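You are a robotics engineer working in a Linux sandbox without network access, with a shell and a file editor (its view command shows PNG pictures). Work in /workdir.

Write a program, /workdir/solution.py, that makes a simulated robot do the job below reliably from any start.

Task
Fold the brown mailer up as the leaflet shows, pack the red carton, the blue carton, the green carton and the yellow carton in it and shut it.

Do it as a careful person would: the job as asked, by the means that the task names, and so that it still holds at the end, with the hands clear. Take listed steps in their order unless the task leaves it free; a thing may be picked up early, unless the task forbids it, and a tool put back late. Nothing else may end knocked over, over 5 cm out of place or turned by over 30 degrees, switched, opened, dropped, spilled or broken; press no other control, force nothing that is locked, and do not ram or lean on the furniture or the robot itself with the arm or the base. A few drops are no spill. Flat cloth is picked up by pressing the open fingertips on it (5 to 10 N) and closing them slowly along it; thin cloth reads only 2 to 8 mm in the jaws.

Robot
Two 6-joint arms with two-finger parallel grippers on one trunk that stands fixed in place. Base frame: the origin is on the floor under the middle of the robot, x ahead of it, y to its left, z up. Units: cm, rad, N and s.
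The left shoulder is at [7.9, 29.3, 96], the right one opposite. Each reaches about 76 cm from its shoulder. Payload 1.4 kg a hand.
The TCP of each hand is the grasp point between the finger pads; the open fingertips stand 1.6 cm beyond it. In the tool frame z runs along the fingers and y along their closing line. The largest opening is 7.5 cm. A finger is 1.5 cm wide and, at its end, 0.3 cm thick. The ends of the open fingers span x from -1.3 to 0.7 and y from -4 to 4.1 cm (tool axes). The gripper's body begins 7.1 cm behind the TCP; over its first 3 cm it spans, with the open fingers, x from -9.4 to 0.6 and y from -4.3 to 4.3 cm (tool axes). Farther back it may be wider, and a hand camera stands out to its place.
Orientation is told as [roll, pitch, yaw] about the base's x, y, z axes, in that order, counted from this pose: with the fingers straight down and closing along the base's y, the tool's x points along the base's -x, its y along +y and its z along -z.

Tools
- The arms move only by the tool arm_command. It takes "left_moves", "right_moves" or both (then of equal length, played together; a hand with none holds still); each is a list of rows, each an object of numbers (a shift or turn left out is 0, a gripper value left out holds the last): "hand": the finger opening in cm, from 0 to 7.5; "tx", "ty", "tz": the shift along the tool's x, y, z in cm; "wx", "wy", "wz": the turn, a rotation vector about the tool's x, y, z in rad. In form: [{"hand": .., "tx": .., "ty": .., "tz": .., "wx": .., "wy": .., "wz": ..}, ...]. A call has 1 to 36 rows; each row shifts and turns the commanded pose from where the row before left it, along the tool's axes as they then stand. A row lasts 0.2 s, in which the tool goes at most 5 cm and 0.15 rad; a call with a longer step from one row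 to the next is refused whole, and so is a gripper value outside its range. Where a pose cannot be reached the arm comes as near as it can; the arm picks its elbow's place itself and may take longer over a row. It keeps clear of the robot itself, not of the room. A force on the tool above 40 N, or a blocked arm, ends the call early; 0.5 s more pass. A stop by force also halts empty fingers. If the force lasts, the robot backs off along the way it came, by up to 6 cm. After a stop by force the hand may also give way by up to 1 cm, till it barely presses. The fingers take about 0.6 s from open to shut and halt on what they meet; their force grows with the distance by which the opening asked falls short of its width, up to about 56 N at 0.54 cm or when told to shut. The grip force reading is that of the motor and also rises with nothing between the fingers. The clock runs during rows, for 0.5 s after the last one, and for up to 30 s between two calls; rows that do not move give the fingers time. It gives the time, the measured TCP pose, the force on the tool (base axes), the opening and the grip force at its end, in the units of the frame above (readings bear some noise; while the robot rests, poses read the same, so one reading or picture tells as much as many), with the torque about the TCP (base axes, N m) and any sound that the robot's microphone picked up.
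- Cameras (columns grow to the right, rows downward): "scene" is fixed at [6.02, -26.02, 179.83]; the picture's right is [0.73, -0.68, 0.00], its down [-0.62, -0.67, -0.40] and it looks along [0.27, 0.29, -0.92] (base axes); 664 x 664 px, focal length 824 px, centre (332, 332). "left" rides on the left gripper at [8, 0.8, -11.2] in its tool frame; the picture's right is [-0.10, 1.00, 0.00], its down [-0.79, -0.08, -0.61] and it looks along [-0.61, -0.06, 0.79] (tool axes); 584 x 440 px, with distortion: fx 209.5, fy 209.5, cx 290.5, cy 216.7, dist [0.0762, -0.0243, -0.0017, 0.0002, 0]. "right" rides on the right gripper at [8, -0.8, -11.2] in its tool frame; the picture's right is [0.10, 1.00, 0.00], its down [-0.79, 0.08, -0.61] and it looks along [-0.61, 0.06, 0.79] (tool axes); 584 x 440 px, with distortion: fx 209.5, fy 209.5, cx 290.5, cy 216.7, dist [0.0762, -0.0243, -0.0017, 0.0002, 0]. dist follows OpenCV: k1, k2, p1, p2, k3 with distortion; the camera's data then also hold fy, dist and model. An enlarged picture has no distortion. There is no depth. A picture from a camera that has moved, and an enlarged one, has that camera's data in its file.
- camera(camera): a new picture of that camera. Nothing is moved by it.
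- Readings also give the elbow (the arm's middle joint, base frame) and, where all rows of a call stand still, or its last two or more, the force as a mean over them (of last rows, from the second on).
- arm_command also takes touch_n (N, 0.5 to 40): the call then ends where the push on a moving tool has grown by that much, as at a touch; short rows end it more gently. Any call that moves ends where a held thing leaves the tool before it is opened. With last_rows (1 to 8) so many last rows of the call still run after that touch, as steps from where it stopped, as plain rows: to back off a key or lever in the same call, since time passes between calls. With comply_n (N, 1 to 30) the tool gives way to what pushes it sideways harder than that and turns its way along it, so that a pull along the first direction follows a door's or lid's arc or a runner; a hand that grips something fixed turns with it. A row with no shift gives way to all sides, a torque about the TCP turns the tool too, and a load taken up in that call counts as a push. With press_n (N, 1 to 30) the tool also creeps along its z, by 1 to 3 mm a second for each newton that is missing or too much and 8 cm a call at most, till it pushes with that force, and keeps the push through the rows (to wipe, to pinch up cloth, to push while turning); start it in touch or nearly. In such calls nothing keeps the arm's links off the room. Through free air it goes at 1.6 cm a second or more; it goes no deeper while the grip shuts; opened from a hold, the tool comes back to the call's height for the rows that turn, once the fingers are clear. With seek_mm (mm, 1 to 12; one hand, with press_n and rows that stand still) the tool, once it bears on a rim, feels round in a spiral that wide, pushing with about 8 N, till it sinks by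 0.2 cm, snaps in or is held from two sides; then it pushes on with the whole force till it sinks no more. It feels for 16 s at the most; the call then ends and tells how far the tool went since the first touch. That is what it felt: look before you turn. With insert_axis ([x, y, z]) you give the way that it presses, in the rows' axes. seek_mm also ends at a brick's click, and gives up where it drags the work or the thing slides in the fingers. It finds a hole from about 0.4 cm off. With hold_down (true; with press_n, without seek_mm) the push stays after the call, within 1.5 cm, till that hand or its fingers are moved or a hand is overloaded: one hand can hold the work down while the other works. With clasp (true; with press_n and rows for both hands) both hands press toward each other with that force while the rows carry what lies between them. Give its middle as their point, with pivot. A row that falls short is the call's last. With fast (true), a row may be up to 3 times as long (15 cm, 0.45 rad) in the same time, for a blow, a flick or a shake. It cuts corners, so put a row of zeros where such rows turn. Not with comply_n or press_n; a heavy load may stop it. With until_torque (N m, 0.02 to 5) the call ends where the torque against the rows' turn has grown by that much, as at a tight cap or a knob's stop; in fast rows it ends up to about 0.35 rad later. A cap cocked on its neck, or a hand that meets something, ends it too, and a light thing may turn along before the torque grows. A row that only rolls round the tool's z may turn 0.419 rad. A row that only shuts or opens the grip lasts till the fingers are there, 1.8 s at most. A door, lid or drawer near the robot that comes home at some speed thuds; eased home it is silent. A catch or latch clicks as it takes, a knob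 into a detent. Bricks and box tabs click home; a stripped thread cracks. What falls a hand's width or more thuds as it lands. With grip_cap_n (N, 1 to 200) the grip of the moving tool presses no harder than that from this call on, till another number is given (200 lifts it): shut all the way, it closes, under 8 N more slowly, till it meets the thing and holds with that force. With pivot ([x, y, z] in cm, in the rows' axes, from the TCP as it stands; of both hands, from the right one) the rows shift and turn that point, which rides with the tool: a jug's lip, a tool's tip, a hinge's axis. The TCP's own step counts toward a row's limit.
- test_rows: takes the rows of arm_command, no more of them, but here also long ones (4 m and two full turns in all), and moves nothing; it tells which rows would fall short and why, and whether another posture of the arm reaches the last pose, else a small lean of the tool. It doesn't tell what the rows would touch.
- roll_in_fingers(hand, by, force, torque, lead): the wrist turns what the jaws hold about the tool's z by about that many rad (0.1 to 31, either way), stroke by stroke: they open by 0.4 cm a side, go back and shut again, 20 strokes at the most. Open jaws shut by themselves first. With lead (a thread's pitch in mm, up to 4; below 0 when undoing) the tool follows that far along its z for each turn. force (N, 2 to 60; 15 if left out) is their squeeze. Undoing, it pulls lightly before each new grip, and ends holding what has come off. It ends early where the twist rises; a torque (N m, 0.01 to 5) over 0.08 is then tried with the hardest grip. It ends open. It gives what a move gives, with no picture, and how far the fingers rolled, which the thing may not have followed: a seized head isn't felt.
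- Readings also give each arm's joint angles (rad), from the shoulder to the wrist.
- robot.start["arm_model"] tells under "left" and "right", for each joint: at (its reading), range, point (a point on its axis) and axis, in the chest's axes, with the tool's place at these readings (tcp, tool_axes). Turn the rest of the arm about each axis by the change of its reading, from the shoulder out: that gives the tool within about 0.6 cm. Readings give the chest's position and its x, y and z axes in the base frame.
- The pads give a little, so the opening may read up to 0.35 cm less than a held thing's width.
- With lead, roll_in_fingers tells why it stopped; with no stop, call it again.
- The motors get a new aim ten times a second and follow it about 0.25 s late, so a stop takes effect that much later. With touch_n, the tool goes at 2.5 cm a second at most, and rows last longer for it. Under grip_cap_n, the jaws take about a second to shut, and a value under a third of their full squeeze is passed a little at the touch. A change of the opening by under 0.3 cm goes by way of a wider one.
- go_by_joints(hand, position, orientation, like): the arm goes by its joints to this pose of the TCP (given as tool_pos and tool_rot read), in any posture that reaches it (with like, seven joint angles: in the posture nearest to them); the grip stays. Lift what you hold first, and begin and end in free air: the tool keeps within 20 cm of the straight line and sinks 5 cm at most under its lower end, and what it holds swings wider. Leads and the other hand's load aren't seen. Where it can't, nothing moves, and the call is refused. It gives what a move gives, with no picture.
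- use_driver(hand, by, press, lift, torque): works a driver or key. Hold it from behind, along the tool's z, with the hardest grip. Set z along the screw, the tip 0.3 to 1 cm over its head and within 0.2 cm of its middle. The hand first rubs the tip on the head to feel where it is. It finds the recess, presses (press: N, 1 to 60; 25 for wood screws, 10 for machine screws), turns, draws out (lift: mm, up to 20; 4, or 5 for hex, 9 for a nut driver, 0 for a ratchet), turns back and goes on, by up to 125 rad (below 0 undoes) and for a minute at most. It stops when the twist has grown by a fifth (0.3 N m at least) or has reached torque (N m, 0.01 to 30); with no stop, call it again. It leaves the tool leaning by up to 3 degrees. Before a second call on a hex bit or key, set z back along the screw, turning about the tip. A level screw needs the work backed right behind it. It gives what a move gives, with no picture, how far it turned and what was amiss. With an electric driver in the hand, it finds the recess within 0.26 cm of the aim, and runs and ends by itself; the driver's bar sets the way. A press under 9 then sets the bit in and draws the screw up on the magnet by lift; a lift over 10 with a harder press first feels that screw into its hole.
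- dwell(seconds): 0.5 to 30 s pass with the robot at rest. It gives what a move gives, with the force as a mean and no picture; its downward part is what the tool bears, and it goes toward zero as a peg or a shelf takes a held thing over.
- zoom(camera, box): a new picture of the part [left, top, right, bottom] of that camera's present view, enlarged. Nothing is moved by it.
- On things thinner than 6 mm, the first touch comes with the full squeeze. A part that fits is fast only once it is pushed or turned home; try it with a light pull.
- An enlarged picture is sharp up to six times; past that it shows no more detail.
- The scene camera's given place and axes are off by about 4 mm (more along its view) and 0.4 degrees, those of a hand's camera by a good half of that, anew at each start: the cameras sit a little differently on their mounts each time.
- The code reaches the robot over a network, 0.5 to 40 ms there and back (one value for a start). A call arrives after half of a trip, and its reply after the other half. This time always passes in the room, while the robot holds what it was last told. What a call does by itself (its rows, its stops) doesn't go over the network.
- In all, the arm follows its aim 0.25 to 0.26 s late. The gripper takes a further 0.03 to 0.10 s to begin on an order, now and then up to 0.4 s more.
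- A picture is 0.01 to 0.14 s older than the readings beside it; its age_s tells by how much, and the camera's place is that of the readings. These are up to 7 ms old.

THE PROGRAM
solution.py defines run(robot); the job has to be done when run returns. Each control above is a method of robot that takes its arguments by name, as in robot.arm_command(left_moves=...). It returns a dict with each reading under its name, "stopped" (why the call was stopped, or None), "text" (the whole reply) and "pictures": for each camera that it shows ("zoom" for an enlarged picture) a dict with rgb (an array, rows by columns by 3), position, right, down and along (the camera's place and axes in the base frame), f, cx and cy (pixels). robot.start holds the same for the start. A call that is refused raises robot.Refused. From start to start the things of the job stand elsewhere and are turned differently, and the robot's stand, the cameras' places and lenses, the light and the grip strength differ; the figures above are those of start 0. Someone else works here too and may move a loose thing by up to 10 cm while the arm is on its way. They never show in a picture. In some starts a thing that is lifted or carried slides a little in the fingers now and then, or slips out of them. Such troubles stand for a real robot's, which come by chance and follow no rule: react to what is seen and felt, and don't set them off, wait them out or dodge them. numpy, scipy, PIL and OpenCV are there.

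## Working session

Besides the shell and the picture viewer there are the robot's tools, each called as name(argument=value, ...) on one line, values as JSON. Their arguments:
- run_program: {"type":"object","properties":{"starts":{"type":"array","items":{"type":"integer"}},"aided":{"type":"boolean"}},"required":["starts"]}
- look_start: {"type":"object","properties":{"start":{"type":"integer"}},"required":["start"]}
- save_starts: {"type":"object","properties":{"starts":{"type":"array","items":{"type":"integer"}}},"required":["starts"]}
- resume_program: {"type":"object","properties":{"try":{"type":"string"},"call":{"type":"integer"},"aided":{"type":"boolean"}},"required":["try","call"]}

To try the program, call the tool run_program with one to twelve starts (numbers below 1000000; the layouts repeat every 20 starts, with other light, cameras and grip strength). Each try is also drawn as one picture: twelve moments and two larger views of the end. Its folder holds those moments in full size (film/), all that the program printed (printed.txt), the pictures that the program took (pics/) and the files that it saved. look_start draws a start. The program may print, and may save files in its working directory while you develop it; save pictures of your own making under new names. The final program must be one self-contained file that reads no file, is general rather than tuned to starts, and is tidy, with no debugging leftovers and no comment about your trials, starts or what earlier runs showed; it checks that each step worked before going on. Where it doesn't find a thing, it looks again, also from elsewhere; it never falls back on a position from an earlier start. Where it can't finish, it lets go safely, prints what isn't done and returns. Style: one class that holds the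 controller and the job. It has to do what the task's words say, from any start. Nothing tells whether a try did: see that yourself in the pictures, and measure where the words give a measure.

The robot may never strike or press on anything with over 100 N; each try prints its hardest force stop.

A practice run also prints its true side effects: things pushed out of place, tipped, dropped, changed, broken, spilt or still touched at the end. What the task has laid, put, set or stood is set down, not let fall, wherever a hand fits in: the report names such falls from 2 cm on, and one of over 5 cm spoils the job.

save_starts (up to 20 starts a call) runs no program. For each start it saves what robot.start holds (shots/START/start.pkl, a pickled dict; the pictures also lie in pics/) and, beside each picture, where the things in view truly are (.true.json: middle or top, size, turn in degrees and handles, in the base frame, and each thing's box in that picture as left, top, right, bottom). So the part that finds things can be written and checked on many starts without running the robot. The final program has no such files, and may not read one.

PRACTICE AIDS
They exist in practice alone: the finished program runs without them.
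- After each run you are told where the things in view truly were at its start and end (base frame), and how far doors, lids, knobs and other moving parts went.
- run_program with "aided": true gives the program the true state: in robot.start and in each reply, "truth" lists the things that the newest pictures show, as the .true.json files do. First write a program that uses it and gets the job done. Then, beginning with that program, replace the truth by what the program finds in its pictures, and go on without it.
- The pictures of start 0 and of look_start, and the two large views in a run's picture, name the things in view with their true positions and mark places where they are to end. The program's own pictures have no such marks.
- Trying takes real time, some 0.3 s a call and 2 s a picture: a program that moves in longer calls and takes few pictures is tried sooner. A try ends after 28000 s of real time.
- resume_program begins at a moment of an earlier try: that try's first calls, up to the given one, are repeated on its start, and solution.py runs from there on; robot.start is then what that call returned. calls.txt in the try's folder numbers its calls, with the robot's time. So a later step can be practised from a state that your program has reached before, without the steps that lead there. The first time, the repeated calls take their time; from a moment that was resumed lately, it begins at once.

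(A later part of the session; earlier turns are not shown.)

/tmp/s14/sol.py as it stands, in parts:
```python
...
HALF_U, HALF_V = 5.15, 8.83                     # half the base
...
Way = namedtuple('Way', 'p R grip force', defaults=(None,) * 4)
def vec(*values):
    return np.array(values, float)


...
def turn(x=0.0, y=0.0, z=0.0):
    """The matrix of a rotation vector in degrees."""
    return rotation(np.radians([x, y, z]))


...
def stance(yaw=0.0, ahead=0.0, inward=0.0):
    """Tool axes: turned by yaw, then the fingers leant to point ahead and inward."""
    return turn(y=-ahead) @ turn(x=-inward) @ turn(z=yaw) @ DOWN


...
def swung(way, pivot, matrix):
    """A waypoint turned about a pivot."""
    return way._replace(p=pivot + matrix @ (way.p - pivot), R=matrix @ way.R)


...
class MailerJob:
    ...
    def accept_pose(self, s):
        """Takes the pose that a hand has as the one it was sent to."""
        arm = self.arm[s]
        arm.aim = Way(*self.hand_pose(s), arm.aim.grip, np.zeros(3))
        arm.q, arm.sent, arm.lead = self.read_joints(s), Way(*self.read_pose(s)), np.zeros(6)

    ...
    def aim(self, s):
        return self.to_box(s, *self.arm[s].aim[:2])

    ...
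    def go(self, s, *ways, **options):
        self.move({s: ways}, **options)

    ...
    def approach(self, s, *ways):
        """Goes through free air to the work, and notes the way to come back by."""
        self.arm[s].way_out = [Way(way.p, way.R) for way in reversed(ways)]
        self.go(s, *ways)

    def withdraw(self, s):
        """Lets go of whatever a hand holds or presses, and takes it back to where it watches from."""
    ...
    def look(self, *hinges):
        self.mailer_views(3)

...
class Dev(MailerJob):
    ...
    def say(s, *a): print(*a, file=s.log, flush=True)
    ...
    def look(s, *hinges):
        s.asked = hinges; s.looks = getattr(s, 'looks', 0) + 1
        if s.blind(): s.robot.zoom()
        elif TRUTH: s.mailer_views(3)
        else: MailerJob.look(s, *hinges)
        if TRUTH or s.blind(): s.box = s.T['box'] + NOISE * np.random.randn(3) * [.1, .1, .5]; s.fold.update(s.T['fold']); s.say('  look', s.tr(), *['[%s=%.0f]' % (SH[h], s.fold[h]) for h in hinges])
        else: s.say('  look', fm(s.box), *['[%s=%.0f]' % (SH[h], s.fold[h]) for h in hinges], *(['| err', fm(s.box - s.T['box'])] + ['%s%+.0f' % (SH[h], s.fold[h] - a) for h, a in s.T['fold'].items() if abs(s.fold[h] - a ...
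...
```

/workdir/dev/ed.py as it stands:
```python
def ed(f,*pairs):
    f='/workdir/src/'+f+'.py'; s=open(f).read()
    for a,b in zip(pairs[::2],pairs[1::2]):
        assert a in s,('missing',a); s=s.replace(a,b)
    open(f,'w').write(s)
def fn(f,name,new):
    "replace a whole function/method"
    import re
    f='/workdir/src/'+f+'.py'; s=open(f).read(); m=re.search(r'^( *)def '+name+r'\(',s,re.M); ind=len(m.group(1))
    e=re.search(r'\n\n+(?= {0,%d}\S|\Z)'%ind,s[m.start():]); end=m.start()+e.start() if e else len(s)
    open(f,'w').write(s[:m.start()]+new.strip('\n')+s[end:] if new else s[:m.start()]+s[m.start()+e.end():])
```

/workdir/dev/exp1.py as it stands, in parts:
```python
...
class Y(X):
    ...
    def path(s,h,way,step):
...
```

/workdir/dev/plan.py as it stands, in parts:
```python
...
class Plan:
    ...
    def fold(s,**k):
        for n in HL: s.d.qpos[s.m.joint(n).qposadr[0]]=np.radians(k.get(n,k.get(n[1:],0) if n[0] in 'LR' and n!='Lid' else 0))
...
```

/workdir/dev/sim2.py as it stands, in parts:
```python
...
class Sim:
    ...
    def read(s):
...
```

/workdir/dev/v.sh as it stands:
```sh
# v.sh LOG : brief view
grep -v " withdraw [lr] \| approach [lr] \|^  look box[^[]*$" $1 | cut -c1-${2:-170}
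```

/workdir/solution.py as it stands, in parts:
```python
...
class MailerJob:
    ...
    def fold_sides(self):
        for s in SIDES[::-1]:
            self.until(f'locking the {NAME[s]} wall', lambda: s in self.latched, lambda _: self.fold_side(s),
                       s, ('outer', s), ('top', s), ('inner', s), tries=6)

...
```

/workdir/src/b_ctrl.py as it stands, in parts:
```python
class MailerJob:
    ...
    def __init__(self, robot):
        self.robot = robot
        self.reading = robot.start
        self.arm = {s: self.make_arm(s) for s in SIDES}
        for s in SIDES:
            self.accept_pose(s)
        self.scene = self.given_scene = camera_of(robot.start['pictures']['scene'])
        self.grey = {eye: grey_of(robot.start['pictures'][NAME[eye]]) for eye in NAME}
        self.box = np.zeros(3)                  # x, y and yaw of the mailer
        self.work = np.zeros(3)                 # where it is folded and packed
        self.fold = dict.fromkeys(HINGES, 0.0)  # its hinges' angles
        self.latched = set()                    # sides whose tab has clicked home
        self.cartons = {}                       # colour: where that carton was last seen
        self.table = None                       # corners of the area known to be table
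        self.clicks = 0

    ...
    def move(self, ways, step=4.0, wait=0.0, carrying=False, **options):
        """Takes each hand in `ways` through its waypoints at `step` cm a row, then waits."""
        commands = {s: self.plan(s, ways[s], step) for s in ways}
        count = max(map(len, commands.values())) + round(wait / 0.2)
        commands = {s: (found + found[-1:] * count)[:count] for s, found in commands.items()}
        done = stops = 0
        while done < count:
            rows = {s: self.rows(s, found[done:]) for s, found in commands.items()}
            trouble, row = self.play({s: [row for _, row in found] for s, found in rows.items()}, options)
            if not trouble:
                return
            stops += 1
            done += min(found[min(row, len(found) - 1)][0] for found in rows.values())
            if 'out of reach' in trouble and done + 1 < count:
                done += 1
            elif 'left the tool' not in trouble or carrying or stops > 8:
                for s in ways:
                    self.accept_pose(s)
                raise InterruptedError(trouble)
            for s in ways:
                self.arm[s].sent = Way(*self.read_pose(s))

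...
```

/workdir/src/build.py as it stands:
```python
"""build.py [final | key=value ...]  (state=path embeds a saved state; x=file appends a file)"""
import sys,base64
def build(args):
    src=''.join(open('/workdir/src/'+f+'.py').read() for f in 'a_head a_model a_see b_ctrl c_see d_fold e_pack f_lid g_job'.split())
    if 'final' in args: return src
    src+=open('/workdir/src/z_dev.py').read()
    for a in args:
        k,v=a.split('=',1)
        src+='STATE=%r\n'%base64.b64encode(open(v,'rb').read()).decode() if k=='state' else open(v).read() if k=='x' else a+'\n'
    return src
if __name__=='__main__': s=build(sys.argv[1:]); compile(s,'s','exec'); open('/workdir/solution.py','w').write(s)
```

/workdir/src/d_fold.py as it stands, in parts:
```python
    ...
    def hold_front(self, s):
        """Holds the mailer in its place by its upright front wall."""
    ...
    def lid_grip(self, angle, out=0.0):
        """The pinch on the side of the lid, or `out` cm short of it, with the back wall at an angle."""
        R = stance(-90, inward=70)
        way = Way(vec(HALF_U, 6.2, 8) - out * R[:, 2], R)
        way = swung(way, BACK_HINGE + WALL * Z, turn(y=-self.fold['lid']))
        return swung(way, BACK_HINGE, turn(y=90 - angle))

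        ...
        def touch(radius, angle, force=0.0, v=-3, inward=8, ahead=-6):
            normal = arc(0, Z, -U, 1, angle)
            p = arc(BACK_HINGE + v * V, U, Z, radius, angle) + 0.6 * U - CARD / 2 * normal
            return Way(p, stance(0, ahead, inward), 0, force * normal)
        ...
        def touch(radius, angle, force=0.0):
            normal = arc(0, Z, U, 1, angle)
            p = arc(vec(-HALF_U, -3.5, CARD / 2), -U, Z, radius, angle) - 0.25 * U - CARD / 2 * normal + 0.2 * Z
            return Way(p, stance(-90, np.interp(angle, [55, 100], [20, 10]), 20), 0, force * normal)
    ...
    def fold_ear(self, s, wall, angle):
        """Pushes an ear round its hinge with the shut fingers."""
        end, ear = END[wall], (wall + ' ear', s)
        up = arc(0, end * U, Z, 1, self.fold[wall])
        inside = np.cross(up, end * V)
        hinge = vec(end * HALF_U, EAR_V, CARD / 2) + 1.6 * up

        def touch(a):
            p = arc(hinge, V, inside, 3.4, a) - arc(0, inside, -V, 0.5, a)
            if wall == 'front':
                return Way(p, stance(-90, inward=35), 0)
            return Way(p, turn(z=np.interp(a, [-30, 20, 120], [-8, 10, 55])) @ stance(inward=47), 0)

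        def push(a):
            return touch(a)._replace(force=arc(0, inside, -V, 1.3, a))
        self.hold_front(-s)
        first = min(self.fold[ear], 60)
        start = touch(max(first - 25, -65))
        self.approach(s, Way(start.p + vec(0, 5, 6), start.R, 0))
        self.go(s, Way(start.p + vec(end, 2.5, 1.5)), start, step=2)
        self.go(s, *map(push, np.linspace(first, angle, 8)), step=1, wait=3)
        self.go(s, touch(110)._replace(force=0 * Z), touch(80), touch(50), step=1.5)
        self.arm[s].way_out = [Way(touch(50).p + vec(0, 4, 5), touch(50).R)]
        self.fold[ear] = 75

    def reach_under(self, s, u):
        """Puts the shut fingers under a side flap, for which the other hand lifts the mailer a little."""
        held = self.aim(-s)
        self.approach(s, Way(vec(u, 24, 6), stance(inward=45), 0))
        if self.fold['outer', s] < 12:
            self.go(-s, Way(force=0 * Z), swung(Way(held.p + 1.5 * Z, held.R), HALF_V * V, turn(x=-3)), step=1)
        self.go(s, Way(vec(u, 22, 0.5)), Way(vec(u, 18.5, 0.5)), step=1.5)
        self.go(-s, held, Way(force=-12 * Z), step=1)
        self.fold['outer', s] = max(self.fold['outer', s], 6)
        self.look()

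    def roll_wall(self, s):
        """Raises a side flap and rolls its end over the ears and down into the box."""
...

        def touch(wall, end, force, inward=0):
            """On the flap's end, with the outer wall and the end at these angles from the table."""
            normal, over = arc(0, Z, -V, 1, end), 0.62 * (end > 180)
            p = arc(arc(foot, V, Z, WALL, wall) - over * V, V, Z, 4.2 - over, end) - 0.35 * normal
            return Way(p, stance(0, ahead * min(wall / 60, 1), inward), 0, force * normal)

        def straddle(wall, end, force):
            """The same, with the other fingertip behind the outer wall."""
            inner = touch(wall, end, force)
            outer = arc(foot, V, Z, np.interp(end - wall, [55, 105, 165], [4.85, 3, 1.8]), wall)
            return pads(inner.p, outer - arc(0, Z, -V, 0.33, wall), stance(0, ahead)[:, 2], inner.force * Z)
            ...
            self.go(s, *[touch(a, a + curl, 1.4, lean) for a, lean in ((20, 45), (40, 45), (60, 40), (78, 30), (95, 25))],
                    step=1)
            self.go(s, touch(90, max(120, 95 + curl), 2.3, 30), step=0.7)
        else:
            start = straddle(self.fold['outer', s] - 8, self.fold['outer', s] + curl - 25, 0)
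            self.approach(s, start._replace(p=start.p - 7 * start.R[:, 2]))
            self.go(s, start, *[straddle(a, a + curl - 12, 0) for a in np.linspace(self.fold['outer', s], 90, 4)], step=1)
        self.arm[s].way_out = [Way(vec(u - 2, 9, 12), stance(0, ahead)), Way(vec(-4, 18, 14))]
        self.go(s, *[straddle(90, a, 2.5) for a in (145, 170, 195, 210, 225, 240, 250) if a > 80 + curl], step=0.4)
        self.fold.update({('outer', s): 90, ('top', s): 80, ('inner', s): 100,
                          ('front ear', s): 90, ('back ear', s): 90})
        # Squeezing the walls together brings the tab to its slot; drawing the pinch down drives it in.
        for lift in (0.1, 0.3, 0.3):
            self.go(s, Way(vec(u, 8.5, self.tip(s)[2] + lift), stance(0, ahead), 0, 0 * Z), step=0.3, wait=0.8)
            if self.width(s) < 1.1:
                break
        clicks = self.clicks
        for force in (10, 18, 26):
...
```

```bash
cd /workdir; sed -n '/folding the left back/,/folding the left front/p' runs/052_start14/log.txt | tail -9| cut -c1-130; sed -n '/folding the right back/,/folding the right front/p' runs/052_start14/log.txt | tail -7| cut -c1-130; sed -n '/locking the right/,$p' runs/052_start14/log.txt | head -8 | cut -c1-140;  grep -B8 "^315 " runs/052_start14/log.txt | cut -c1-130
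```

```text
  look box 35.8,0.5,0.0/0
174 240 approach l @7.5,16.0,7.7 e-0.1,0.1,0.0 F-3,-0,1 w0.00  box 35.8,0.5,0.0/0 Lo=0
175 241 fold_ear l @7.5,11.0,1.7 e-0.5,0.1,0.0 F2,1,0 w0.00  box 35.8,0.5,0.0/0
176 248 fold_ear l @2.5,6.3,1.8 e-0.2,-0.2,0.1 F-1,2,3 w0.00  box 35.9,0.5,0.0/0 B=78 Lbe=134
177 250 fold_ear l @2.9,11.1,1.8 e0.9,0.1,0.2 F-2,-1,2 w0.00  box 35.9,0.5,0.0/0 Lbe=75
178 251 withdraw l @2.9,15.1,6.8 e0.1,0.1,-0.2 F-0,0,-2 w0.00  box 35.9,0.5,0.0/0
179 253 withdraw l @0.0,24.0,14.0 e0.3,-0.3,-0.1 F1,-0,-1 w7.46  box 35.9,0.5,0.0/0
  look box 35.9,0.5,0.0/0 [Lbe=75]
-- folding the left front ear
205 290 fold_ear r @8.2,10.6,1.1 e-0.2,0.1,0.1 F-0,1,2 w0.00  box 35.7,0.4,0.0/0 Rbe=-16
206 296 fold_ear r @2.9,6.3,2.3 e-0.1,0.0,-0.1 F-2,1,1 w0.00  box 35.7,0.5,0.0/0 B=74 Rbe=131
207 298 fold_ear r @3.3,11.1,2.2 e0.9,0.1,0.2 F-2,0,2 w0.00  box 35.7,0.5,0.0/0 Rbe=73
208 300 withdraw r @3.3,15.1,7.2 e0.3,0.2,-0.1 F-1,-1,-2 w0.00  box 35.7,0.5,0.0/0
209 301 withdraw r @0.0,24.0,14.0 e0.5,-0.2,-0.0 F-0,-0,0 w7.46  box 35.7,0.5,0.0/0
  look box 35.7,0.5,0.0/0 [Rbe=73]
-- folding the right front ear
-- locking the right wall
220 320 approach r @-2.3,24.0,6.0 e-0.3,0.3,-0.1 F0,-0,2 w0.00  box 35.8,0.5,0.0/0
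221 322 reach_under l @-5.0,2.7,5.5 e-0.1,0.2,-0.3 F2,-2,-2 w0.28  box 35.8,0.7,1.0/7 F=83
  !! stopped in row 7 (right hand): the force on the tool passed its limit at 40 N (the readings are from after the
222 324 reach_under r @-2.7,19.9,0.6 e0.0,0.0,0.0 F-2,-2,2 w0.00  box 35.3,1.3,1.0/6
locking the right wall: stopped in row 7 (right hand): the force on the tool passed its limit at 40 N (the readings are from after the stop)
223 326 withdraw r @-2.3,24.0,6.0 e0.2,0.2,-0.2 F0,-0,-2 w0.00  box 35.3,1.3,1.0/7
224 327 withdraw r @0.0,24.0,14.0 e0.0,-0.1,-0.3 F1,1,-2 w7.51  box 35.4,1.2,1.0/7
306 427 carry l @-5.7,2.5,3.6 e1.4,0.8,-1.0 F-2,1,2 w0.22  box 37.4,1.1,5.0/1
307 428 hold_front l @-5.7,2.5,3.6 e1.3,0.9,-1.1 F-1,2,12 w0.22  box 37.2,1.2,5.0/0
  look box 37.2,1.2,5.0/0
310 430 approach r @-2.3,24.0,6.0 e-0.4,0.5,0.0 F0,0,1 w0.03  box 37.2,1.2,5.0/0
311 431 reach_under l @-6.7,2.6,5.4 e1.3,0.8,-1.3 F2,-3,-2 w0.22  box 36.9,1.1,4.0/7 F=82
312 433 reach_under r @-2.3,18.5,0.5 e-0.5,0.4,-0.2 F2,4,-0 w0.03  box 36.7,1.5,4.0/7
313 435 reach_under l @-6.7,2.3,3.6 e1.2,1.0,-1.2 F-3,8,20 w0.22  box 36.8,1.5,4.0/0 F=90 Ro=6 Rt=4 Ri=4
  look box 36.8,1.5,4.0/0
315 439 roll_wall r @-2.3,8.2,9.8 e-0.2,-0.3,0.2 F-3,1,1 w0.03  box 36.8,1.4,4.0/0 Rfe=90 Rbe=90 Ro=90 Rt=8 Ri=7
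```

```bash
cd /workdir; grep -c "left the tool" runs/*/log.txt runs/*/printed.txt 2>/dev/null | grep -v ":0"; f=$(grep -l "left the tool" runs/*/log.txt | tail -1); grep -B2 -A2 "left the tool" $f | cut -c1-200 | head -12
```

```text
runs/026_start14/log.txt:1
runs/027_start14/log.txt:3
runs/028_start14/log.txt:1
runs/037_start14/log.txt:1
runs/038_start14/log.txt:1
runs/041_start14/log.txt:1
runs/044_start14/log.txt:1
   pic box[34.5 -1.7  0.1] -2/0 Lt=80 Lo=89 Lw=103 B~90 Lid=50 F=89 T=95 B=91 Rw=87 Ri=99 Rt=80 Rfe=89
c58 466.6 r aim [-2.29 -1.    8.86] at [-2.36 -1.09  8.79] F [0.7 1.3 2.9] w 3.22   box[35.5 -1.6  0.1] -2/0 T=97 Lt=80 Lo=89 Lw=103 B~81 Lid=61 F=89 Rw=88 Rt=80 Rfe=89 Ri=99 Ro=89
c70 468.3 r aim [-2.79 -1.    7.26] at [-1.54 -0.48  9.04] F [-0.8 -0.3 -0.6] w 3.2 stopped in row 2 (right hand): the held thing left the tool; the commanded pose is now the measured one  box[36.3 -1
c70 469.7 r aim [-2.79 -1.    7.26] at [-3.28 -1.23  7.08] F [ 1.  -0.9  2.4] w 3.2   box[35.6 -1.6  0.1] -2/0 T=89 Lt=80 Lo=89 Lw=103 B~80 Lid=73 F=91 Rw=88 Rt=80 Rfe=89 Ri=99 Ro=89
press 475.6 r aim [-4.94 -1.    5.43] at [-4.8  -1.23  5.8 ] F [-3.4 -0.8 23.7] w 5.99   box[34.7 -2.1  0.1] -3/0 Lt=80 T=42 Lo=89 F=91 Lw=103 B~89 Lid=86 Rw=88 Rt=80 Rfe=89 Ri=99 Ro=89
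```

```bash
cd /workdir; python3 - <<'E'
import sys; sys.path.insert(0,'dev')
from ed import *
fn('d_fold','reach_under','''
    def reach_under(self, s, u):
        """Puts the shut fingers under a side flap, for which the other hand lifts the mailer a little."""
        held = self.aim(-s)
        self.approach(s, Way(vec(u, 24, 6), stance(inward=48), 0))
        if self.fold['outer', s] < 16:
            self.go(-s, Way(force=0 * Z), swung(Way(held.p + 3 * Z, held.R), HALF_V * V, turn(x=-2.5)), step=1)
        self.go(s, Way(vec(u, 22.5, 0.7)), Way(vec(u, 19, 0.7)), step=1.2)
        self.go(-s, held, Way(force=-12 * Z), step=1)
        self.fold['outer', s] = max(self.fold['outer', s], 6)
        self.look()
''')
ed('d_fold',"""        def touch(wall, end, force, inward=0):""","""        def touch(wall, end, force, inward=0, radius=4.2):""","4.2 - over, end)","radius - over, end)",
"""        def straddle(wall, end, force):""","""        def straddle(wall, end, force, radius=4.2):""","inner = touch(wall, end, force)","inner = touch(wall, end, force, 0, radius)",
"""        self.go(s, *[straddle(90, a, 2.5) for a in (145, 170, 195, 210, 225, 240, 250) if a > 80 + curl], step=0.4)
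""","""        self.go(s, *[straddle(90, a, 2.5) for a in (145, 170, 195) if a > min(80 + curl, 190)], step=0.5)
        # Pressing close to the wall sets the first of the two creases, and levels the ears under it.
        slack = max(145, 80 + curl)
        self.go(s, straddle(90, slack, 0), straddle(90, 135, 0, 1.5), step=0.8)
        self.go(s, straddle(90, 179, 11, 1.5), step=0.4, wait=2)
        self.go(s, straddle(90, 140, 0, 1.5), straddle(90, slack + 5, 0), step=0.8)
        self.go(s, *[straddle(90, a, 2.5) for a in (175, 195, 210, 225, 240, 250) if a > slack], step=0.4)
""")
ed('b_ctrl',"""                for s in ways:
                    self.accept_pose(s)
""","""                for s in SIDES:
                    self.accept_pose(s)
""")
E
cat > /tmp/x.py <<'E'
def EXTRA(j):
    L=lambda t:j.say(t,j.reading['right_contact_force'],j.reading['right_tool_pos'],j.reading['right_finger_force'],j.reading['stopped'])
    L('before'); a=j.fold['back']
    j.approach(1, j.lid_grip(a, 11)._replace(grip=5)); j.go(1,j.lid_grip(a,3),step=2); j.go(1,Way(grip=0),wait=1,grip_cap_n=2); L('pinched')
    j.go(1,j.lid_grip(a,10),step=1); L('pulled'); j.withdraw(1); L('out')
E
python3 src/build.py state=runs/052_start14/state_4.pkl FIRST=4 LAST=5 x=/tmp/x.py
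```

```text
(no output)
```

resume_program(try="052_start14", call=219, aided=true)

```text
start 14: the program ran to its end; ended at 526 s after 106 calls; force stops 0; side effects: mailer front is still touched; picture: runs/053_start14/film.png
truly, at the start (base frame, cm): brown mailer middle [33.5, 0.3, 74.1], turned -83.0 degrees; red carton middle [50.5, 20.3, 75.0], turned -134.0 degrees; brown mailer inside top [33.9, 0.3, 74.3], turned -83.0 degrees; blue carton middle [49.8, -21.6, 75.0], turned 89.0 degrees; green carton middle [58.0, 20.4, 75.0], turned 83.0 degrees; yellow carton middle [55.6, -16.1, 75.0], turned -110.0 degrees; brown mailer right inner wall middle [35.6, -17.3, 74.1], turned to -0.0 degrees (shut 90.0, open 0.0); brown mailer left inner wall middle [31.3, 17.8, 74.1], turned to -0.0 degrees (shut 90.0, open 0.0); brown mailer right wall top middle [35.3, -14.3, 74.1], turned to -0.0 degrees (shut 90.0, open 0.0); brown mailer right front ear middle [27.1, -11.3, 74.1], turned to -0.0 degrees (shut 90.0, open 0.0); brown mailer left wall top middle [31.7, 14.8, 74.1], turned to -0.0 degrees (shut 90.0, open 0.0); brown mailer right outer wall middle [34.9, -11.3, 74.1], turned to -0.0 degrees (shut 90.0, open 0.0)
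truly, at the end (base frame, cm): brown mailer middle [35.5, 0.2, 74.2], turned -90.0 degrees; red carton middle [50.5, 20.3, 75.0], turned -134.0 degrees; brown mailer inside top [35.9, 0.2, 74.4], turned -90.0 degrees; blue carton middle [50.1, -22.1, 75.0], turned 88.0 degrees; green carton middle [58.0, 20.4, 75.0], turned 83.0 degrees; yellow carton middle [55.6, -16.1, 75.0], turned -110.0 degrees; brown mailer front wall middle [30.4, 0.2, 77.0], turned to 89.8 degrees (shut 90.0, open 0.0); brown mailer left front ear middle [32.7, 8.9, 76.8], turned to 85.1 degrees (shut 90.0, open 0.0); brown mailer left back ear middle [38.9, 9.2, 77.0], turned to 74.4 degrees (shut 90.0, open 0.0); brown mailer left outer wall middle [35.6, 11.8, 74.2], turned to 0.7 degrees (shut 90.0, open 0.0); brown mailer back wall middle [41.0, 0.1, 77.0], turned to 83.4 degrees (shut 90.0, open 0.0); brown mailer right front ear middle [32.5, -8.4, 76.9], turned to 86.1 degrees (shut 90.0, open 0.0); brown mailer left wall top middle [35.6, 14.9, 74.2], turned to 0.8 degrees (shut 90.0, open 0.0); brown mailer lid middle [41.4, 0.2, 84.7], turned to 5.7 degrees (shut 90.0, open 0.0); brown mailer left lid wing middle [41.5, 9.9, 84.7], turned to 0.3 degrees (shut 90.0, open 0.0); brown mailer right inner wall middle [35.4, -9.7, 80.4], turned to 72.5 degrees (shut 90.0, open 0.0)
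truly, parts that move: brown mailer right inner wall turns from 90 (shut) to 0 (open) degrees: -0 at the start, -0 to 121.5 on the way, 72.5 at the end; brown mailer left inner wall turns from 90 (shut) to 0 (open) degrees: -0 at the start, -0 to 1.2 on the way, 1.1 at the end; brown mailer right wall top turns from 90 (shut) to 0 (open) degrees: -0 at the start, -0.9 to 71.8 on the way, 31.8 at the end; brown mailer right front ear turns from 90 (shut) to 0 (open) degrees: -0 at the start, -37.2 to 151.1 on the way, 86.1 at the end; brown mailer left wall top turns from 90 (shut) to 0 (open) degrees: -0 at the start, -0 to 1.2 on the way, 0.8 at the end; brown mailer right outer wall turns from 90 (shut) to 0 (open) degrees: -0 at the start, -0.1 to 90.5 on the way, 51.5 at the end; brown mailer left outer wall turns from 90 (shut) to 0 (open) degrees: -0 at the start, -0 to 2.7 on the way, 0.7 at the end; brown mailer left front ear turns from 90 (shut) to 0 (open) degrees: -0 at the start, -37.2 to 151.7 on the way, 85.1 at the end
```

```bash
cd /workdir; sh dev/v.sh runs/053_start14/log.txt 140 | head -50
```

```text
-- locking the right wall
221 322 reach_under l @-5.0,2.7,6.9 e-0.1,0.1,-0.2 F-0,-1,-3 w0.27  box 35.6,0.6,0.0/15 F=75
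222 325 reach_under r @-2.3,19.0,0.7 e-0.1,-0.0,-0.3 F-0,0,-1 w0.03  box 35.5,0.6,0.0/15
223 327 reach_under l @-5.0,2.4,3.6 e-0.4,0.2,-0.1 F-0,2,18 w0.27  box 35.5,0.7,0.0/0 F=91 Ro=6 Rt=4 Ri=3
225 331 roll_wall r @-2.3,8.3,9.8 e0.0,-0.4,0.2 F-4,2,1 w0.03  box 35.5,0.7,0.0/0 Rfe=90 Rbe=90 Ro=90 Rt=8 Ri=7
226 332 roll_wall r @-2.3,7.0,9.5 e-0.3,0.5,-0.3 F-1,2,3 w0.03  box 35.5,0.7,0.0/0 Rt=14 Ri=11
227 335 roll_wall r @-2.3,6.9,4.1 e-0.1,-0.2,0.1 F-2,1,4 w4.92  box 35.5,0.7,0.0/0 Rbe=97 Rt=66 Ri=40
228 337 roll_wall r @-2.3,8.6,6.0 e-0.3,0.2,-0.2 F-1,1,2 w2.30  box 35.5,0.7,0.0/0 Rbe=89 Rt=43 Ri=20
229 341 roll_wall r @-2.3,8.2,4.9 e0.2,0.1,-0.1 F0,1,11 w3.00  box 35.5,0.7,0.0/0 Rbe=98 Rt=72 Ri=32
230 343 roll_wall r @-2.3,7.3,6.4 e0.2,-0.1,0.2 F1,0,-2 w5.03  box 35.5,0.7,0.0/0 Rbe=90 Rt=44 Ri=19
231 346 roll_wall r @-2.3,7.9,2.2 e0.2,-0.1,0.2 F0,0,4 w2.85  box 35.5,0.7,0.0/0 B=78 Rt=62 Ri=92
232 349 roll_wall r @-2.3,8.5,2.5 e0.2,-0.1,-0.1 F-2,2,-6 w0.84  box 35.5,0.7,0.0/0 Rt=60 Ri=120
233 350 roll_wall r @-2.3,8.5,2.5 e0.2,-0.1,-0.1 F4,-1,8 w0.86  box 35.5,0.7,0.0/0
234 352 roll_wall r @-2.3,8.5,2.5 e0.1,0.0,-0.2 F2,-2,15 w0.87  box 35.5,0.7,0.0/0
235 354 roll_wall r @-2.3,8.5,2.5 e0.1,0.1,-0.4 F1,-1,16 w0.87  box 35.5,0.6,0.0/0 B=80
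236 356 roll_wall r @-2.3,8.5,2.5 e0.2,-0.1,-0.2 F-0,-0,-2 w3.00  box 35.5,0.6,0.0/0 Rt=56 Ri=107
  look box 35.5,0.6,0.0/0 [Ro=51] [Rt=39] [Ri=70]
242 367 roll_wall r @-2.3,6.9,4.5 e-0.0,-0.1,-0.1 F1,1,0 w5.13  box 35.5,0.6,0.0/0 Rbe=88 Ro=86
243 368 roll_wall r @-2.3,6.9,4.1 e0.0,0.1,-0.2 F0,-0,3 w5.00  box 35.5,0.6,0.0/0 Ro=80 Ri=80
244 370 roll_wall r @-2.3,8.6,6.0 e-0.3,0.6,-0.9 F-1,4,3 w2.79  box 35.5,0.6,0.0/0 Rbe=86 Ro=77 Rt=34 Ri=86
245 373 roll_wall r @-2.3,8.2,4.9 e0.1,0.4,-0.3 F0,-1,11 w2.98  box 35.5,0.6,0.0/0 Ro=83 Ri=94
246 376 roll_wall r @-2.3,6.9,4.2 e0.1,-0.1,0.1 F-2,2,2 w4.91  box 35.5,0.6,0.0/0 Rfe=89 Rbe=89 Ro=87 Rt=36 Ri=76
247 378 roll_wall r @-2.3,7.9,2.2 e0.1,-0.2,0.0 F-2,1,2 w2.57  box 35.5,0.6,0.0/0 B=82 Rt=49 Ri=108
248 380 roll_wall r @-2.3,8.5,2.4 e0.1,-0.1,-0.1 F-2,2,-2 w0.93  box 35.5,0.6,0.0/0 Ro=90 Rt=58 Ri=121
249 382 roll_wall r @-2.3,8.5,2.4 e0.1,-0.1,-0.1 F1,0,9 w0.81  box 35.5,0.6,0.0/0
250 384 roll_wall r @-2.3,8.5,2.4 e0.1,-0.0,-0.2 F1,0,19 w0.81  box 35.5,0.6,0.0/0
251 385 roll_wall r @-2.3,8.5,2.4 e-0.2,0.1,-0.3 F3,-1,23 w0.81  box 35.5,0.6,0.0/0 Rt=60
252 388 roll_wall r @-2.3,8.5,2.4 e0.1,-0.1,-0.1 F2,-1,-2 w3.08  box 35.5,0.6,0.0/0 Rt=54 Ri=110
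  look box 35.5,0.6,0.0/0 [Ro=51] [Rt=32] [Ri=71]
258 399 roll_wall r @-2.3,6.9,4.8 e0.0,0.1,-0.1 F-0,2,-0 w5.11  box 35.5,0.6,0.0/0 Ro=83 Ri=74
259 400 roll_wall r @-2.3,6.9,4.1 e0.0,0.3,-0.1 F-2,2,3 w5.08  box 35.5,0.6,0.0/0 Ro=78 Rt=37 Ri=83
260 403 roll_wall r @-2.3,8.6,6.0 e-0.1,0.3,-0.6 F1,-0,-1 w2.79  box 35.5,0.6,0.0/0 Ro=84 Rt=32 Ri=71
261 406 roll_wall r @-2.3,8.2,4.9 e0.2,0.3,-0.3 F0,-1,10 w3.01  box 35.5,0.6,0.0/0 Rfe=89 Ro=87 Rt=63 Ri=81
262 409 roll_wall r @-2.3,6.9,4.5 e0.1,-0.1,0.1 F-2,2,1 w4.98  box 35.5,0.6,0.0/0 Rt=33 Ri=73
263 411 roll_wall r @-2.3,7.9,2.2 e0.1,-0.2,0.0 F-2,2,1 w2.67  box 35.5,0.6,0.0/0 Rt=49 Ri=107
264 413 roll_wall r @-2.3,8.5,2.4 e0.1,-0.0,-0.1 F-1,1,-1 w0.85  box 35.5,0.6,0.0/0 Ro=90 Rt=58 Ri=122
265 415 roll_wall r @-2.3,8.5,2.4 e0.2,0.1,-0.1 F0,-1,8 w0.85  box 35.5,0.6,0.0/0
266 417 roll_wall r @-2.3,8.5,2.4 e0.1,0.1,-0.1 F1,-1,16 w0.86  box 35.5,0.6,0.0/0 Rt=60 Ri=119
267 418 roll_wall r @-2.3,8.5,2.4 e-0.1,0.2,-0.3 F1,-2,23 w0.86  box 35.5,0.6,0.0/0
268 421 roll_wall r @-2.3,8.5,2.4 e0.2,-0.1,-0.1 F1,-1,-0 w2.97  box 35.5,0.6,0.0/0 Rt=53 Ri=110
  look box 35.5,0.6,0.0/0 [Ro=51] [Rt=32] [Ri=72]
274 432 roll_wall r @-2.3,6.9,4.8 e0.1,-0.0,-0.0 F-1,2,1 w5.13  box 35.6,0.6,0.0/0 Rfe=89 Ro=87
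275 432 roll_wall r @-2.3,6.9,4.1 e-0.0,0.2,-0.2 F-2,2,3 w5.13  box 35.6,0.6,0.0/0 Ro=79 Rt=37 Ri=84
276 435 roll_wall r @-2.3,8.6,6.0 e-0.2,0.7,-0.9 F-1,3,2 w2.90  box 35.6,0.6,0.0/0 Ro=76 Rt=28 Ri=91
  !! stopped in row 2 (right hand): the held thing left the tool; the commanded pose is now the measured one
278 439 roll_wall r @-2.3,8.2,4.9 e0.3,0.4,-0.3 F1,-1,9 w3.00  box 35.6,0.6,0.0/0 Ro=84 Rt=45 Ri=88
279 441 roll_wall r @-2.3,6.9,4.4 e0.2,-0.1,0.3 F-2,2,2 w4.95  box 35.6,0.5,0.0/0 Ro=89 Rt=32 Ri=72
280 443 roll_wall r @-2.3,7.9,2.2 e0.1,-0.0,0.2 F-2,2,1 w2.39  box 35.6,0.5,0.0/0 Rt=48 Ri=109
281 446 roll_wall r @-2.3,8.5,2.6 e0.1,0.1,0.1 F2,-1,-1 w0.88  box 35.6,0.4,0.0/1 Rt=58 Ri=121
282 448 roll_wall r @-2.3,8.5,2.6 e0.1,0.1,0.0 F-0,-0,6 w0.88  box 35.5,0.5,0.0/0
```

```bash
cd /workdir; cp src/d_fold.py /tmp/d_fold_precrease.py; python3 - <<'E'
import sys; sys.path.insert(0,'dev')
from ed import *
s=open('src/d_fold.py').read(); a=s.index("        self.go(s, *[straddle(90, a, 2.5) for a in (145, 170, 195)"); b=s.index("        self.fold.update({('outer', s): 90")
ed('d_fold',s[a:b],"""        self.go(s, *[straddle(90, a, 2.5) for a in (145, 170, 195, 210, 225, 240, 250) if a > 80 + curl], step=0.4)
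""",", inward=0, radius=4.2):",", inward=0):","radius - over, end)","4.2 - over, end)","force, radius=4.2):","force):","force, 0, radius)","force)",
"""    def reach_under(""",'''    def square_back(self, s):
        """Pushes the back wall upright, so that its ears lie low enough for the side walls to go over them."""
        behind = Way(vec(9.5, 6.8, 4.3), force=0 * Z)
        self.approach(s, Way(vec(9, 17, 8), stance(inward=55), 0), behind)
        self.go(s, Way(vec(5.7, 6.8, 4.3), force=-3 * U), step=0.8, wait=3)
        self.go(s, behind, Way(vec(8, 18, 9)), step=2.5)

    def reach_under(''',"""        self.hold_front(-s)
        if curl < 60:""","""        self.hold_front(-s)
        self.square_back(s)
        if curl < 60:""")
E
python3 src/build.py state=runs/052_start14/state_4.pkl FIRST=4 LAST=5 x=/tmp/x.py; sed -i "s/('inner', s), tries=6)/('inner', s), tries=2)/" solution.py
```

```text
(no output)
```

resume_program(try="052_start14", call=219, aided=true)

```text
start 14: the program ran to its end; ended at 391 s after 35 calls; force stops 0; side effects: mailer front is still touched; picture: runs/054_start14/film.png
truly, at the start (base frame, cm): brown mailer middle [33.5, 0.3, 74.1], turned -83.0 degrees; red carton middle [50.5, 20.3, 75.0], turned -134.0 degrees; brown mailer inside top [33.9, 0.3, 74.3], turned -83.0 degrees; blue carton middle [49.8, -21.6, 75.0], turned 89.0 degrees; green carton middle [58.0, 20.4, 75.0], turned 83.0 degrees; yellow carton middle [55.6, -16.1, 75.0], turned -110.0 degrees; brown mailer right inner wall middle [35.6, -17.3, 74.1], turned to -0.0 degrees (shut 90.0, open 0.0); brown mailer left inner wall middle [31.3, 17.8, 74.1], turned to -0.0 degrees (shut 90.0, open 0.0); brown mailer right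 wall top middle [35.3, -14.3, 74.1], turned to -0.0 degrees (shut 90.0, open 0.0); brown mailer right front ear middle [27.1, -11.3, 74.1], turned to -0.0 degrees (shut 90.0, open 0.0); brown mailer left wall top middle [31.7, 14.8, 74.1], turned to -0.0 degrees (shut 90.0, open 0.0); brown mailer right outer wall middle [34.9, -11.3, 74.1], turned to -0.0 degrees (shut 90.0, open 0.0)
truly, at the end (base frame, cm): brown mailer middle [35.5, 0.5, 74.2], turned -90.0 degrees; red carton middle [50.5, 20.3, 75.0], turned -134.0 degrees; blue carton middle [50.1, -22.1, 75.0], turned 88.0 degrees; green carton middle [58.0, 20.4, 75.0], turned 83.0 degrees; yellow carton middle [55.6, -16.1, 75.0], turned -110.0 degrees; brown mailer front wall middle [30.4, 0.5, 76.9], turned to 91.0 degrees (shut 90.0, open 0.0); brown mailer left front ear middle [32.6, 9.2, 76.7], turned to 85.2 degrees (shut 90.0, open 0.0); brown mailer left back ear middle [38.6, 9.6, 76.9], turned to 74.6 degrees (shut 90.0, open 0.0); brown mailer left outer wall middle [35.5, 12.1, 74.2], turned to 0.9 degrees (shut 90.0, open 0.0); brown mailer back wall middle [40.8, 0.5, 76.9], turned to 86.7 degrees (shut 90.0, open 0.0); brown mailer right front ear middle [32.6, -8.1, 76.7], turned to 87.1 degrees (shut 90.0, open 0.0); brown mailer lid middle [40.8, 0.5, 84.6], turned to 4.7 degrees (shut 90.0, open 0.0); brown mailer left wall top middle [35.5, 15.2, 74.2], turned to 0.9 degrees (shut 90.0, open 0.0); brown mailer left lid wing middle [40.8, 10.2, 84.7], turned to 0.3 degrees (shut 90.0, open 0.0); brown mailer right inner wall middle [35.5, -9.3, 80.1], turned to 69.5 degrees (shut 90.0, open 0.0); brown mailer right back ear middle [38.5, -8.2, 76.9], turned to 83.6 degrees (shut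 90.0, open 0.0)
truly, parts that move: brown mailer right inner wall turns from 90 (shut) to 0 (open) degrees: -0 at the start, -0 to 118.2 on the way, 69.5 at the end; brown mailer left inner wall turns from 90 (shut) to 0 (open) degrees: -0 at the start, -0 to -0 on the way, -0 at the end; brown mailer right wall top turns from 90 (shut) to 0 (open) degrees: -0 at the start, -0.8 to 67.5 on the way, 38.3 at the end; brown mailer right front ear turns from 90 (shut) to 0 (open) degrees: -0 at the start, -0 to 90.1 on the way, 87.1 at the end; brown mailer left wall top turns from 90 (shut) to 0 (open) degrees: -0 at the start, -0 to 1 on the way, 0.9 at the end; brown mailer right outer wall turns from 90 (shut) to 0 (open) degrees: -0 at the start, -0 to 90.5 on the way, 51.3 at the end; brown mailer front wall turns from 90 (shut) to 0 (open) degrees: 89.8 at the start, 74.8 to 92.7 on the way, 91 at the end; brown mailer left front ear turns from 90 (shut) to 0 (open) degrees: 85.3 at the start, 85.2 to 85.3 on the way, 85.2 at the end
```

```bash
cd /workdir; sh dev/v.sh runs/054_start14/log.txt 140 | sed 's/ box [^ ]*//' | head -50
```

```text
-- locking the right wall
221 326 square_back r @5.7,6.8,4.3 e-0.0,0.1,-0.1 F6,2,-0 w0.03  B=93
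222 328 square_back r @8.0,18.0,9.0 e0.3,0.1,-0.3 F0,-0,-3 w0.03  B=90
224 331 reach_under l @-5.0,2.7,6.9 e-0.1,0.2,-0.1 F2,-2,-2 w0.27  F=75 B=86
225 333 reach_under r @-2.3,19.0,0.7 e-0.3,0.0,-0.3 F2,-0,-2 w0.03 
226 335 reach_under l @-5.0,2.4,3.6 e-0.4,0.2,-0.1 F-3,4,19 w0.27  F=91 Ro=7 Rt=4 Ri=3
228 339 roll_wall r @-2.3,8.3,9.8 e0.1,-0.3,0.2 F-3,2,0 w0.03  Rfe=90 Rbe=90 Ro=90 Rt=7 Ri=6
229 340 roll_wall r @-2.3,7.0,9.5 e-0.2,0.5,-0.3 F-1,3,4 w0.03  Rt=14 Ri=11
230 346 roll_wall r @-2.3,7.9,2.2 e0.1,-0.1,0.2 F0,-0,3 w2.28  B=80 Rt=63 Ri=97
231 348 roll_wall r @-2.3,8.5,2.5 e0.0,-0.1,-0.1 F-1,2,-6 w0.85  Rt=68 Ri=112
232 350 roll_wall r @-2.3,8.5,2.5 e0.1,0.0,-0.2 F0,-1,5 w0.91 
233 351 roll_wall r @-2.3,8.5,2.5 e-0.0,-0.0,-0.2 F1,-1,14 w0.91 
234 353 roll_wall r @-2.3,8.5,2.5 e-0.1,0.0,-0.3 F2,-2,17 w0.92 
235 356 roll_wall r @-2.3,8.5,2.5 e0.2,-0.2,-0.1 F-2,2,0 w3.00  Rt=58 Ri=103
  look [Ro=51] [Rt=38] [Ri=66]
241 367 square_back r @5.7,6.8,4.3 e0.0,0.2,-0.4 F1,3,0 w0.02  B=92 Rbe=88
242 368 square_back r @8.0,18.0,9.0 e0.3,0.1,-0.1 F1,0,-1 w0.02  B=89
244 375 roll_wall r @-2.3,6.9,4.7 e0.2,-0.1,0.0 F1,1,-2 w5.08  Ro=86
245 377 roll_wall r @-2.3,7.9,2.2 e0.0,-0.2,-0.0 F-3,2,3 w2.52  Rt=56 Ri=102
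246 379 roll_wall r @-2.3,8.5,2.3 e0.0,-0.1,-0.1 F2,-0,0 w0.89  Rfe=90 Rbe=90 Ro=90 Rt=61 Ri=118
247 381 roll_wall r @-2.3,8.5,2.3 e0.1,-0.1,-0.2 F-2,1,9 w0.89 
248 383 roll_wall r @-2.3,8.5,2.3 e0.0,-0.0,-0.3 F1,0,11 w0.90 
249 384 roll_wall r @-2.3,8.5,2.3 e0.0,-0.0,-0.7 F3,-2,12 w0.92 
250 387 roll_wall r @-2.3,8.5,2.3 e0.1,-0.2,-0.2 F3,-2,-1 w3.02  Rt=56 Ri=106
  look [Ro=51] [Rt=38] [Ri=70]
FAILED RuntimeError: locking the right wall did not work

END F=91 B=87 Lid=5 Lfe=85 Lbe=75 Rfe=87 Rbe=89 Ro=51 Rt=38 Ri=70
```

```bash
cd /workdir; grep -l "click" runs/*/log.txt | tr '\n' ' '; f=$(grep -l "click" runs/*/log.txt | tail -1); grep -B14 -m1 "click" $f | sed 's/aim \[[^]]*\] //; s/box\[[^]]*\] [^ ]*//' | cut -c1-150; cat dev/old_side.py | cut -c1-220
```

```text
runs/031_start14/log.txt runs/034_start14/log.txt runs/035_start14/log.txt runs/043_start14/log.txt runs/044_start14/log.txt    pic  Rw=87 Rt=78 Ro=89 Ri=100 Rfe=89 T=95 B~91 Lid=50 Lt=80 Lw=103 F=89 Lo=89
top 447.8 r at [-2.92 -8.64  5.64] F [-1.8 -2.8 13.6] w 0.01  ['heard: click']  Rw=88 Rt=80 Rfe=90 Ri=99 Ro=90 T=95 B~91 Lid=50 F=89 B=91 Lt=80 Lw=103
def lift_side(b,h,pre=11):
    o=R_ if h==L_ else L_; s=1 if h==L_ else -1; O=ori(0,0,0); P=lambda v,z:[2.3,s*(v+.25),z]
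    b.mv(h,(P(21,8),O,0),(P(21,1),))
    b.mv(h,(P(20.75,0),),(None,None,None,[0,0,-4.5]),step=.4)
    b.both({h:[(P(20.3,0),None,None,[0,-8.5*s,-4.5])],o:[(None,None,None,[0,4*s,-24])]},step=.4,still=2,tag='edge')
    b.mv(h,(P(20.25,.7),None,None,[1,-pre*s,0]),*[(P(14.6+(5.7**2-z*z)**.5,z),) for z in (1.7,2.3,2.8,3.3,3.8,4.1)],step=.35,tag='arc')
    b.both({h:[(P(21.5,4.3),None,None,0)],o:[(None,None,None,[0,0,-20])]},step=1,tag='release')
def stage1(b):
    b.mv(R_,([3,-12,15],ori(0,0,0),0),([2,0,2],)); b.mv(R_,([2,0,.3],),(None,None,None,[0,0,-22]),step=.5,tag='hold')
    for pre in (11,11,11,11):
        b.track(); lift_side(b,L_,pre if b.ang('Li')<4 else 6)
        if b.ang('Li')>15: break
    else: return
    b.track(); O=ori(0,0,-35); H=np.array([-2,15,.2]); G=arc(H,[0,1,0],1.2,55)
    b.mv(L_,pad([-2,22,4],O,5),pad([-2,20,1],O,5))
    b.mv(L_,pad([-2,18,1],O,5),pad(G,O,5),step=.8,tag='scoop')
    b.mv(L_,*[pad(G,O,g) for g in (4,3,2,1,0)],still=3,tag='pinch')
    b.mv(R_,([2,0,4],None,None,0),([-5,-35,20],))
    for H,top in (([5.15,0,.15],52),([-5.15,0,.15],-52)):
        for a in (top/2,top): b.mv(L_,*[about(H,[0,a-top*k/6,0],G,O) for k in (2,1,0)],step=.6,tag='tilt%d'%a)
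        b.mv(L_,*[about(H,[0,a,0],G,O) for a in np.linspace(top,0,5)],step=1,tag='flat')
        if top>0:
            b.track(); b.setframe([37,0],0); b.mv(L_,(G,O),step=.7,tag='drag')
    b.mv(L_,(G,O,4),(G+[0,6,4],),step=1,tag='out'); b.shot()
```

```bash
cd /workdir; for r in 031 034; do f=runs/${r}_start14/log.txt; grep -B11 -m1 "click" $f | sed 's/aim \[[^]]*\] //; s/box\[[^]]*\] [^ ]*//' | cut -c1-150; echo; done; grep -A16 "^def roll" runs/034_start14/solution.py | cut -c1-230
```

```text
open 259.8 l at [-2.15  7.79  1.81] F [-1.8  2.6  5.3] w 2.64    Lfe=89 Li=85 Lo=89 Lt=72 Rbe=69 F=82 B~88 Lid=4 B=87 Rfe=81
shut 261.7 l at [-1.88  8.63  1.61] F [-1.9  2.4  7.4] w 0.93    Lfe=89 Li=110 Lo=90 Lt=69 Rbe=69 B~88 Lid=4 F=82 B=88 Rfe=81
wait 264.5 l at [-1.86  8.66  1.61] F [-3.4  2.9  5.9] w 0.92    Lfe=89 Li=110 Lo=90 Lt=69 Rbe=69 B~88 Lid=4 F=82 B=88 Rfe=81
rel 266.0 r at [ 5.06 -6.48  7.32] F [-0.9  0.1 -0.2] w 5.01    Lfe=89 Li=110 Lo=90 Lt=69 Rbe=69 B~88 F=82 B=88 Rfe=81
front 269.4 r at [-8.43  1.75  4.6 ] F [-1.3 -0.6  1.9] w 0.02    Lfe=89 Li=110 Lo=90 Lt=69 F=82 Rfe=81 B=88 B~88 Rbe=69
F0 270.7 r at [-5.91  2.1   5.  ] F [-4.3 -1.6  2.7] w 0.02    Lfe=89 Li=110 Lo=90 Lt=69 F=87 Rfe=81 B=88 B~88 Rbe=69
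F3 271.6 r at [-5.3   2.11  4.96] F [-5.9 -3.4  2.8] w 0.02    Lfe=89 Li=110 Lo=90 Lt=70 F=91 Rfe=81 B=88 B~87 Rbe=69
F6 272.6 r at [-4.38  1.9   4.96] F [-5.1 -2.1  3. ] w 0.02    Lfe=89 Li=109 Lo=90 Lt=70 F=91 Rfe=81 B=88 B~78 Rbe=69
look 275.1 r at [ 1.29 -3.72  7.02] F [-3.4 -0.9  0.7] w 7.48    Lfe=89 Li=109 Lo=90 Lt=70 Rfe=81 Rbe=69 B~76 F=91 B=85
   pic  Lfe=89 Li=109 Lo=90 Lt=70 Lbe=89 Rfe=81 Rbe=69 B~76 F=91
down12 276.9 l at [-1.77  8.66  1.47] F [ 3.6 -0.1 12. ] w 0.93    Lfe=89 Li=105 Lo=89 Lt=75 Lbe=89 Rfe=81 Rbe=69 B~76 F=91
down22 278.7 l at [-1.94  8.82  1.26] F [ 3.1 -1.6 15.4] w 0.94  ['heard: click']  Lfe=89 Li=99 Lo=89 Lt=81 Lbe=89 Rfe=81 Rbe=69 B~76 F=91

   pic  Rt=78 Rbe=89 Ri=100 B~88 Ro=89 B=91 Lw=86 T=7 Lt=80
None 365.8 l at [-4.5   8.61  7.01] F [0.2 0.2 1.3] w 2.98  ["left hand out of reach, approached as far as the arm can: row 2 (row 2: the arm would me
wallhold 367.3 l at [-4.52  8.53  6.96] F [-1.   0.8  1.4] w 0.03    Rt=78 Lt=80 Lfe=89 Rbe=89 Li=98 Lo=89 Ri=100 B~89 Ro=89
w100 374.3 r at [ 4.61 -7.48  9.58] F [ 3.9 -2.  -2.4] w 3.63    Lt=80 Lfe=89 Li=98 Lo=89 Lw=86 Rbe=89 Rt=78 F=89 B~106
w 375.8 r at [ 4.8  -6.15  9.75] F [ 3.4 -1.1 -2.2] w 2.87    Lt=80 Lfe=89 Li=98 Lo=89 B~107 Lw=86 Rbe=89 Rt=78 F=89
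w 376.7 r at [ 5.04 -5.36  9.83] F [-3.3 -0.3  0.4] w 2.05    Lt=80 Lfe=89 Li=98 B~107 Lo=89 Lw=86 F=89 Rbe=89 Rt=78
w 378.0 r at [ 5.55 -4.82  9.78] F [-3.6  0.3  1.5] w 1.26    Lt=80 Lfe=89 B~107 Li=98 Lo=89 Lw=86 F=89 Rbe=89 Lbe=89
unwing 380.3 r at [  5.17 -15.83  12.78] F [-3.5  2.5  1.5] w 3.86    Lt=80 Lfe=89 Li=98 Lo=89 Lw=86 F=89 Lbe=89 B~107 B=91
top 388.5 l at [1.05 8.42 5.77] F [ 0.3 -0.5 17.6] w 0.0    Lt=88 Lw=86 Lo=90 Li=90 Lbe=89 Lfe=90 B~91 B=90 F=89
lid0 392.8 r at [ 5.62 -0.16 14.44] F [3.5 3.  0.9] w 0.01    Lt=90 T=7 Lw=86 Lo=90 Li=88 Lbe=89 B~91 Lid=3 Lfe=89 B=91
lid20 394.1 r at [ 3.14 -0.09 14.14] F [5.8 1.8 1. ] w 0.01    Lt=90 T=8 Lw=89 Lo=90 Li=88 Lbe=89 B~91 Lid=12 Lfe=89 B=91
lid40 395.5 r at [ 0.63  0.   12.87] F [4.5 1.7 1.4] w 0.01  ['heard: click']  Lt=90 Lw=95 T=8 Lo=90 Li=88 Lbe=89 B~91 Lid=31 Lfe=89 B=91
```

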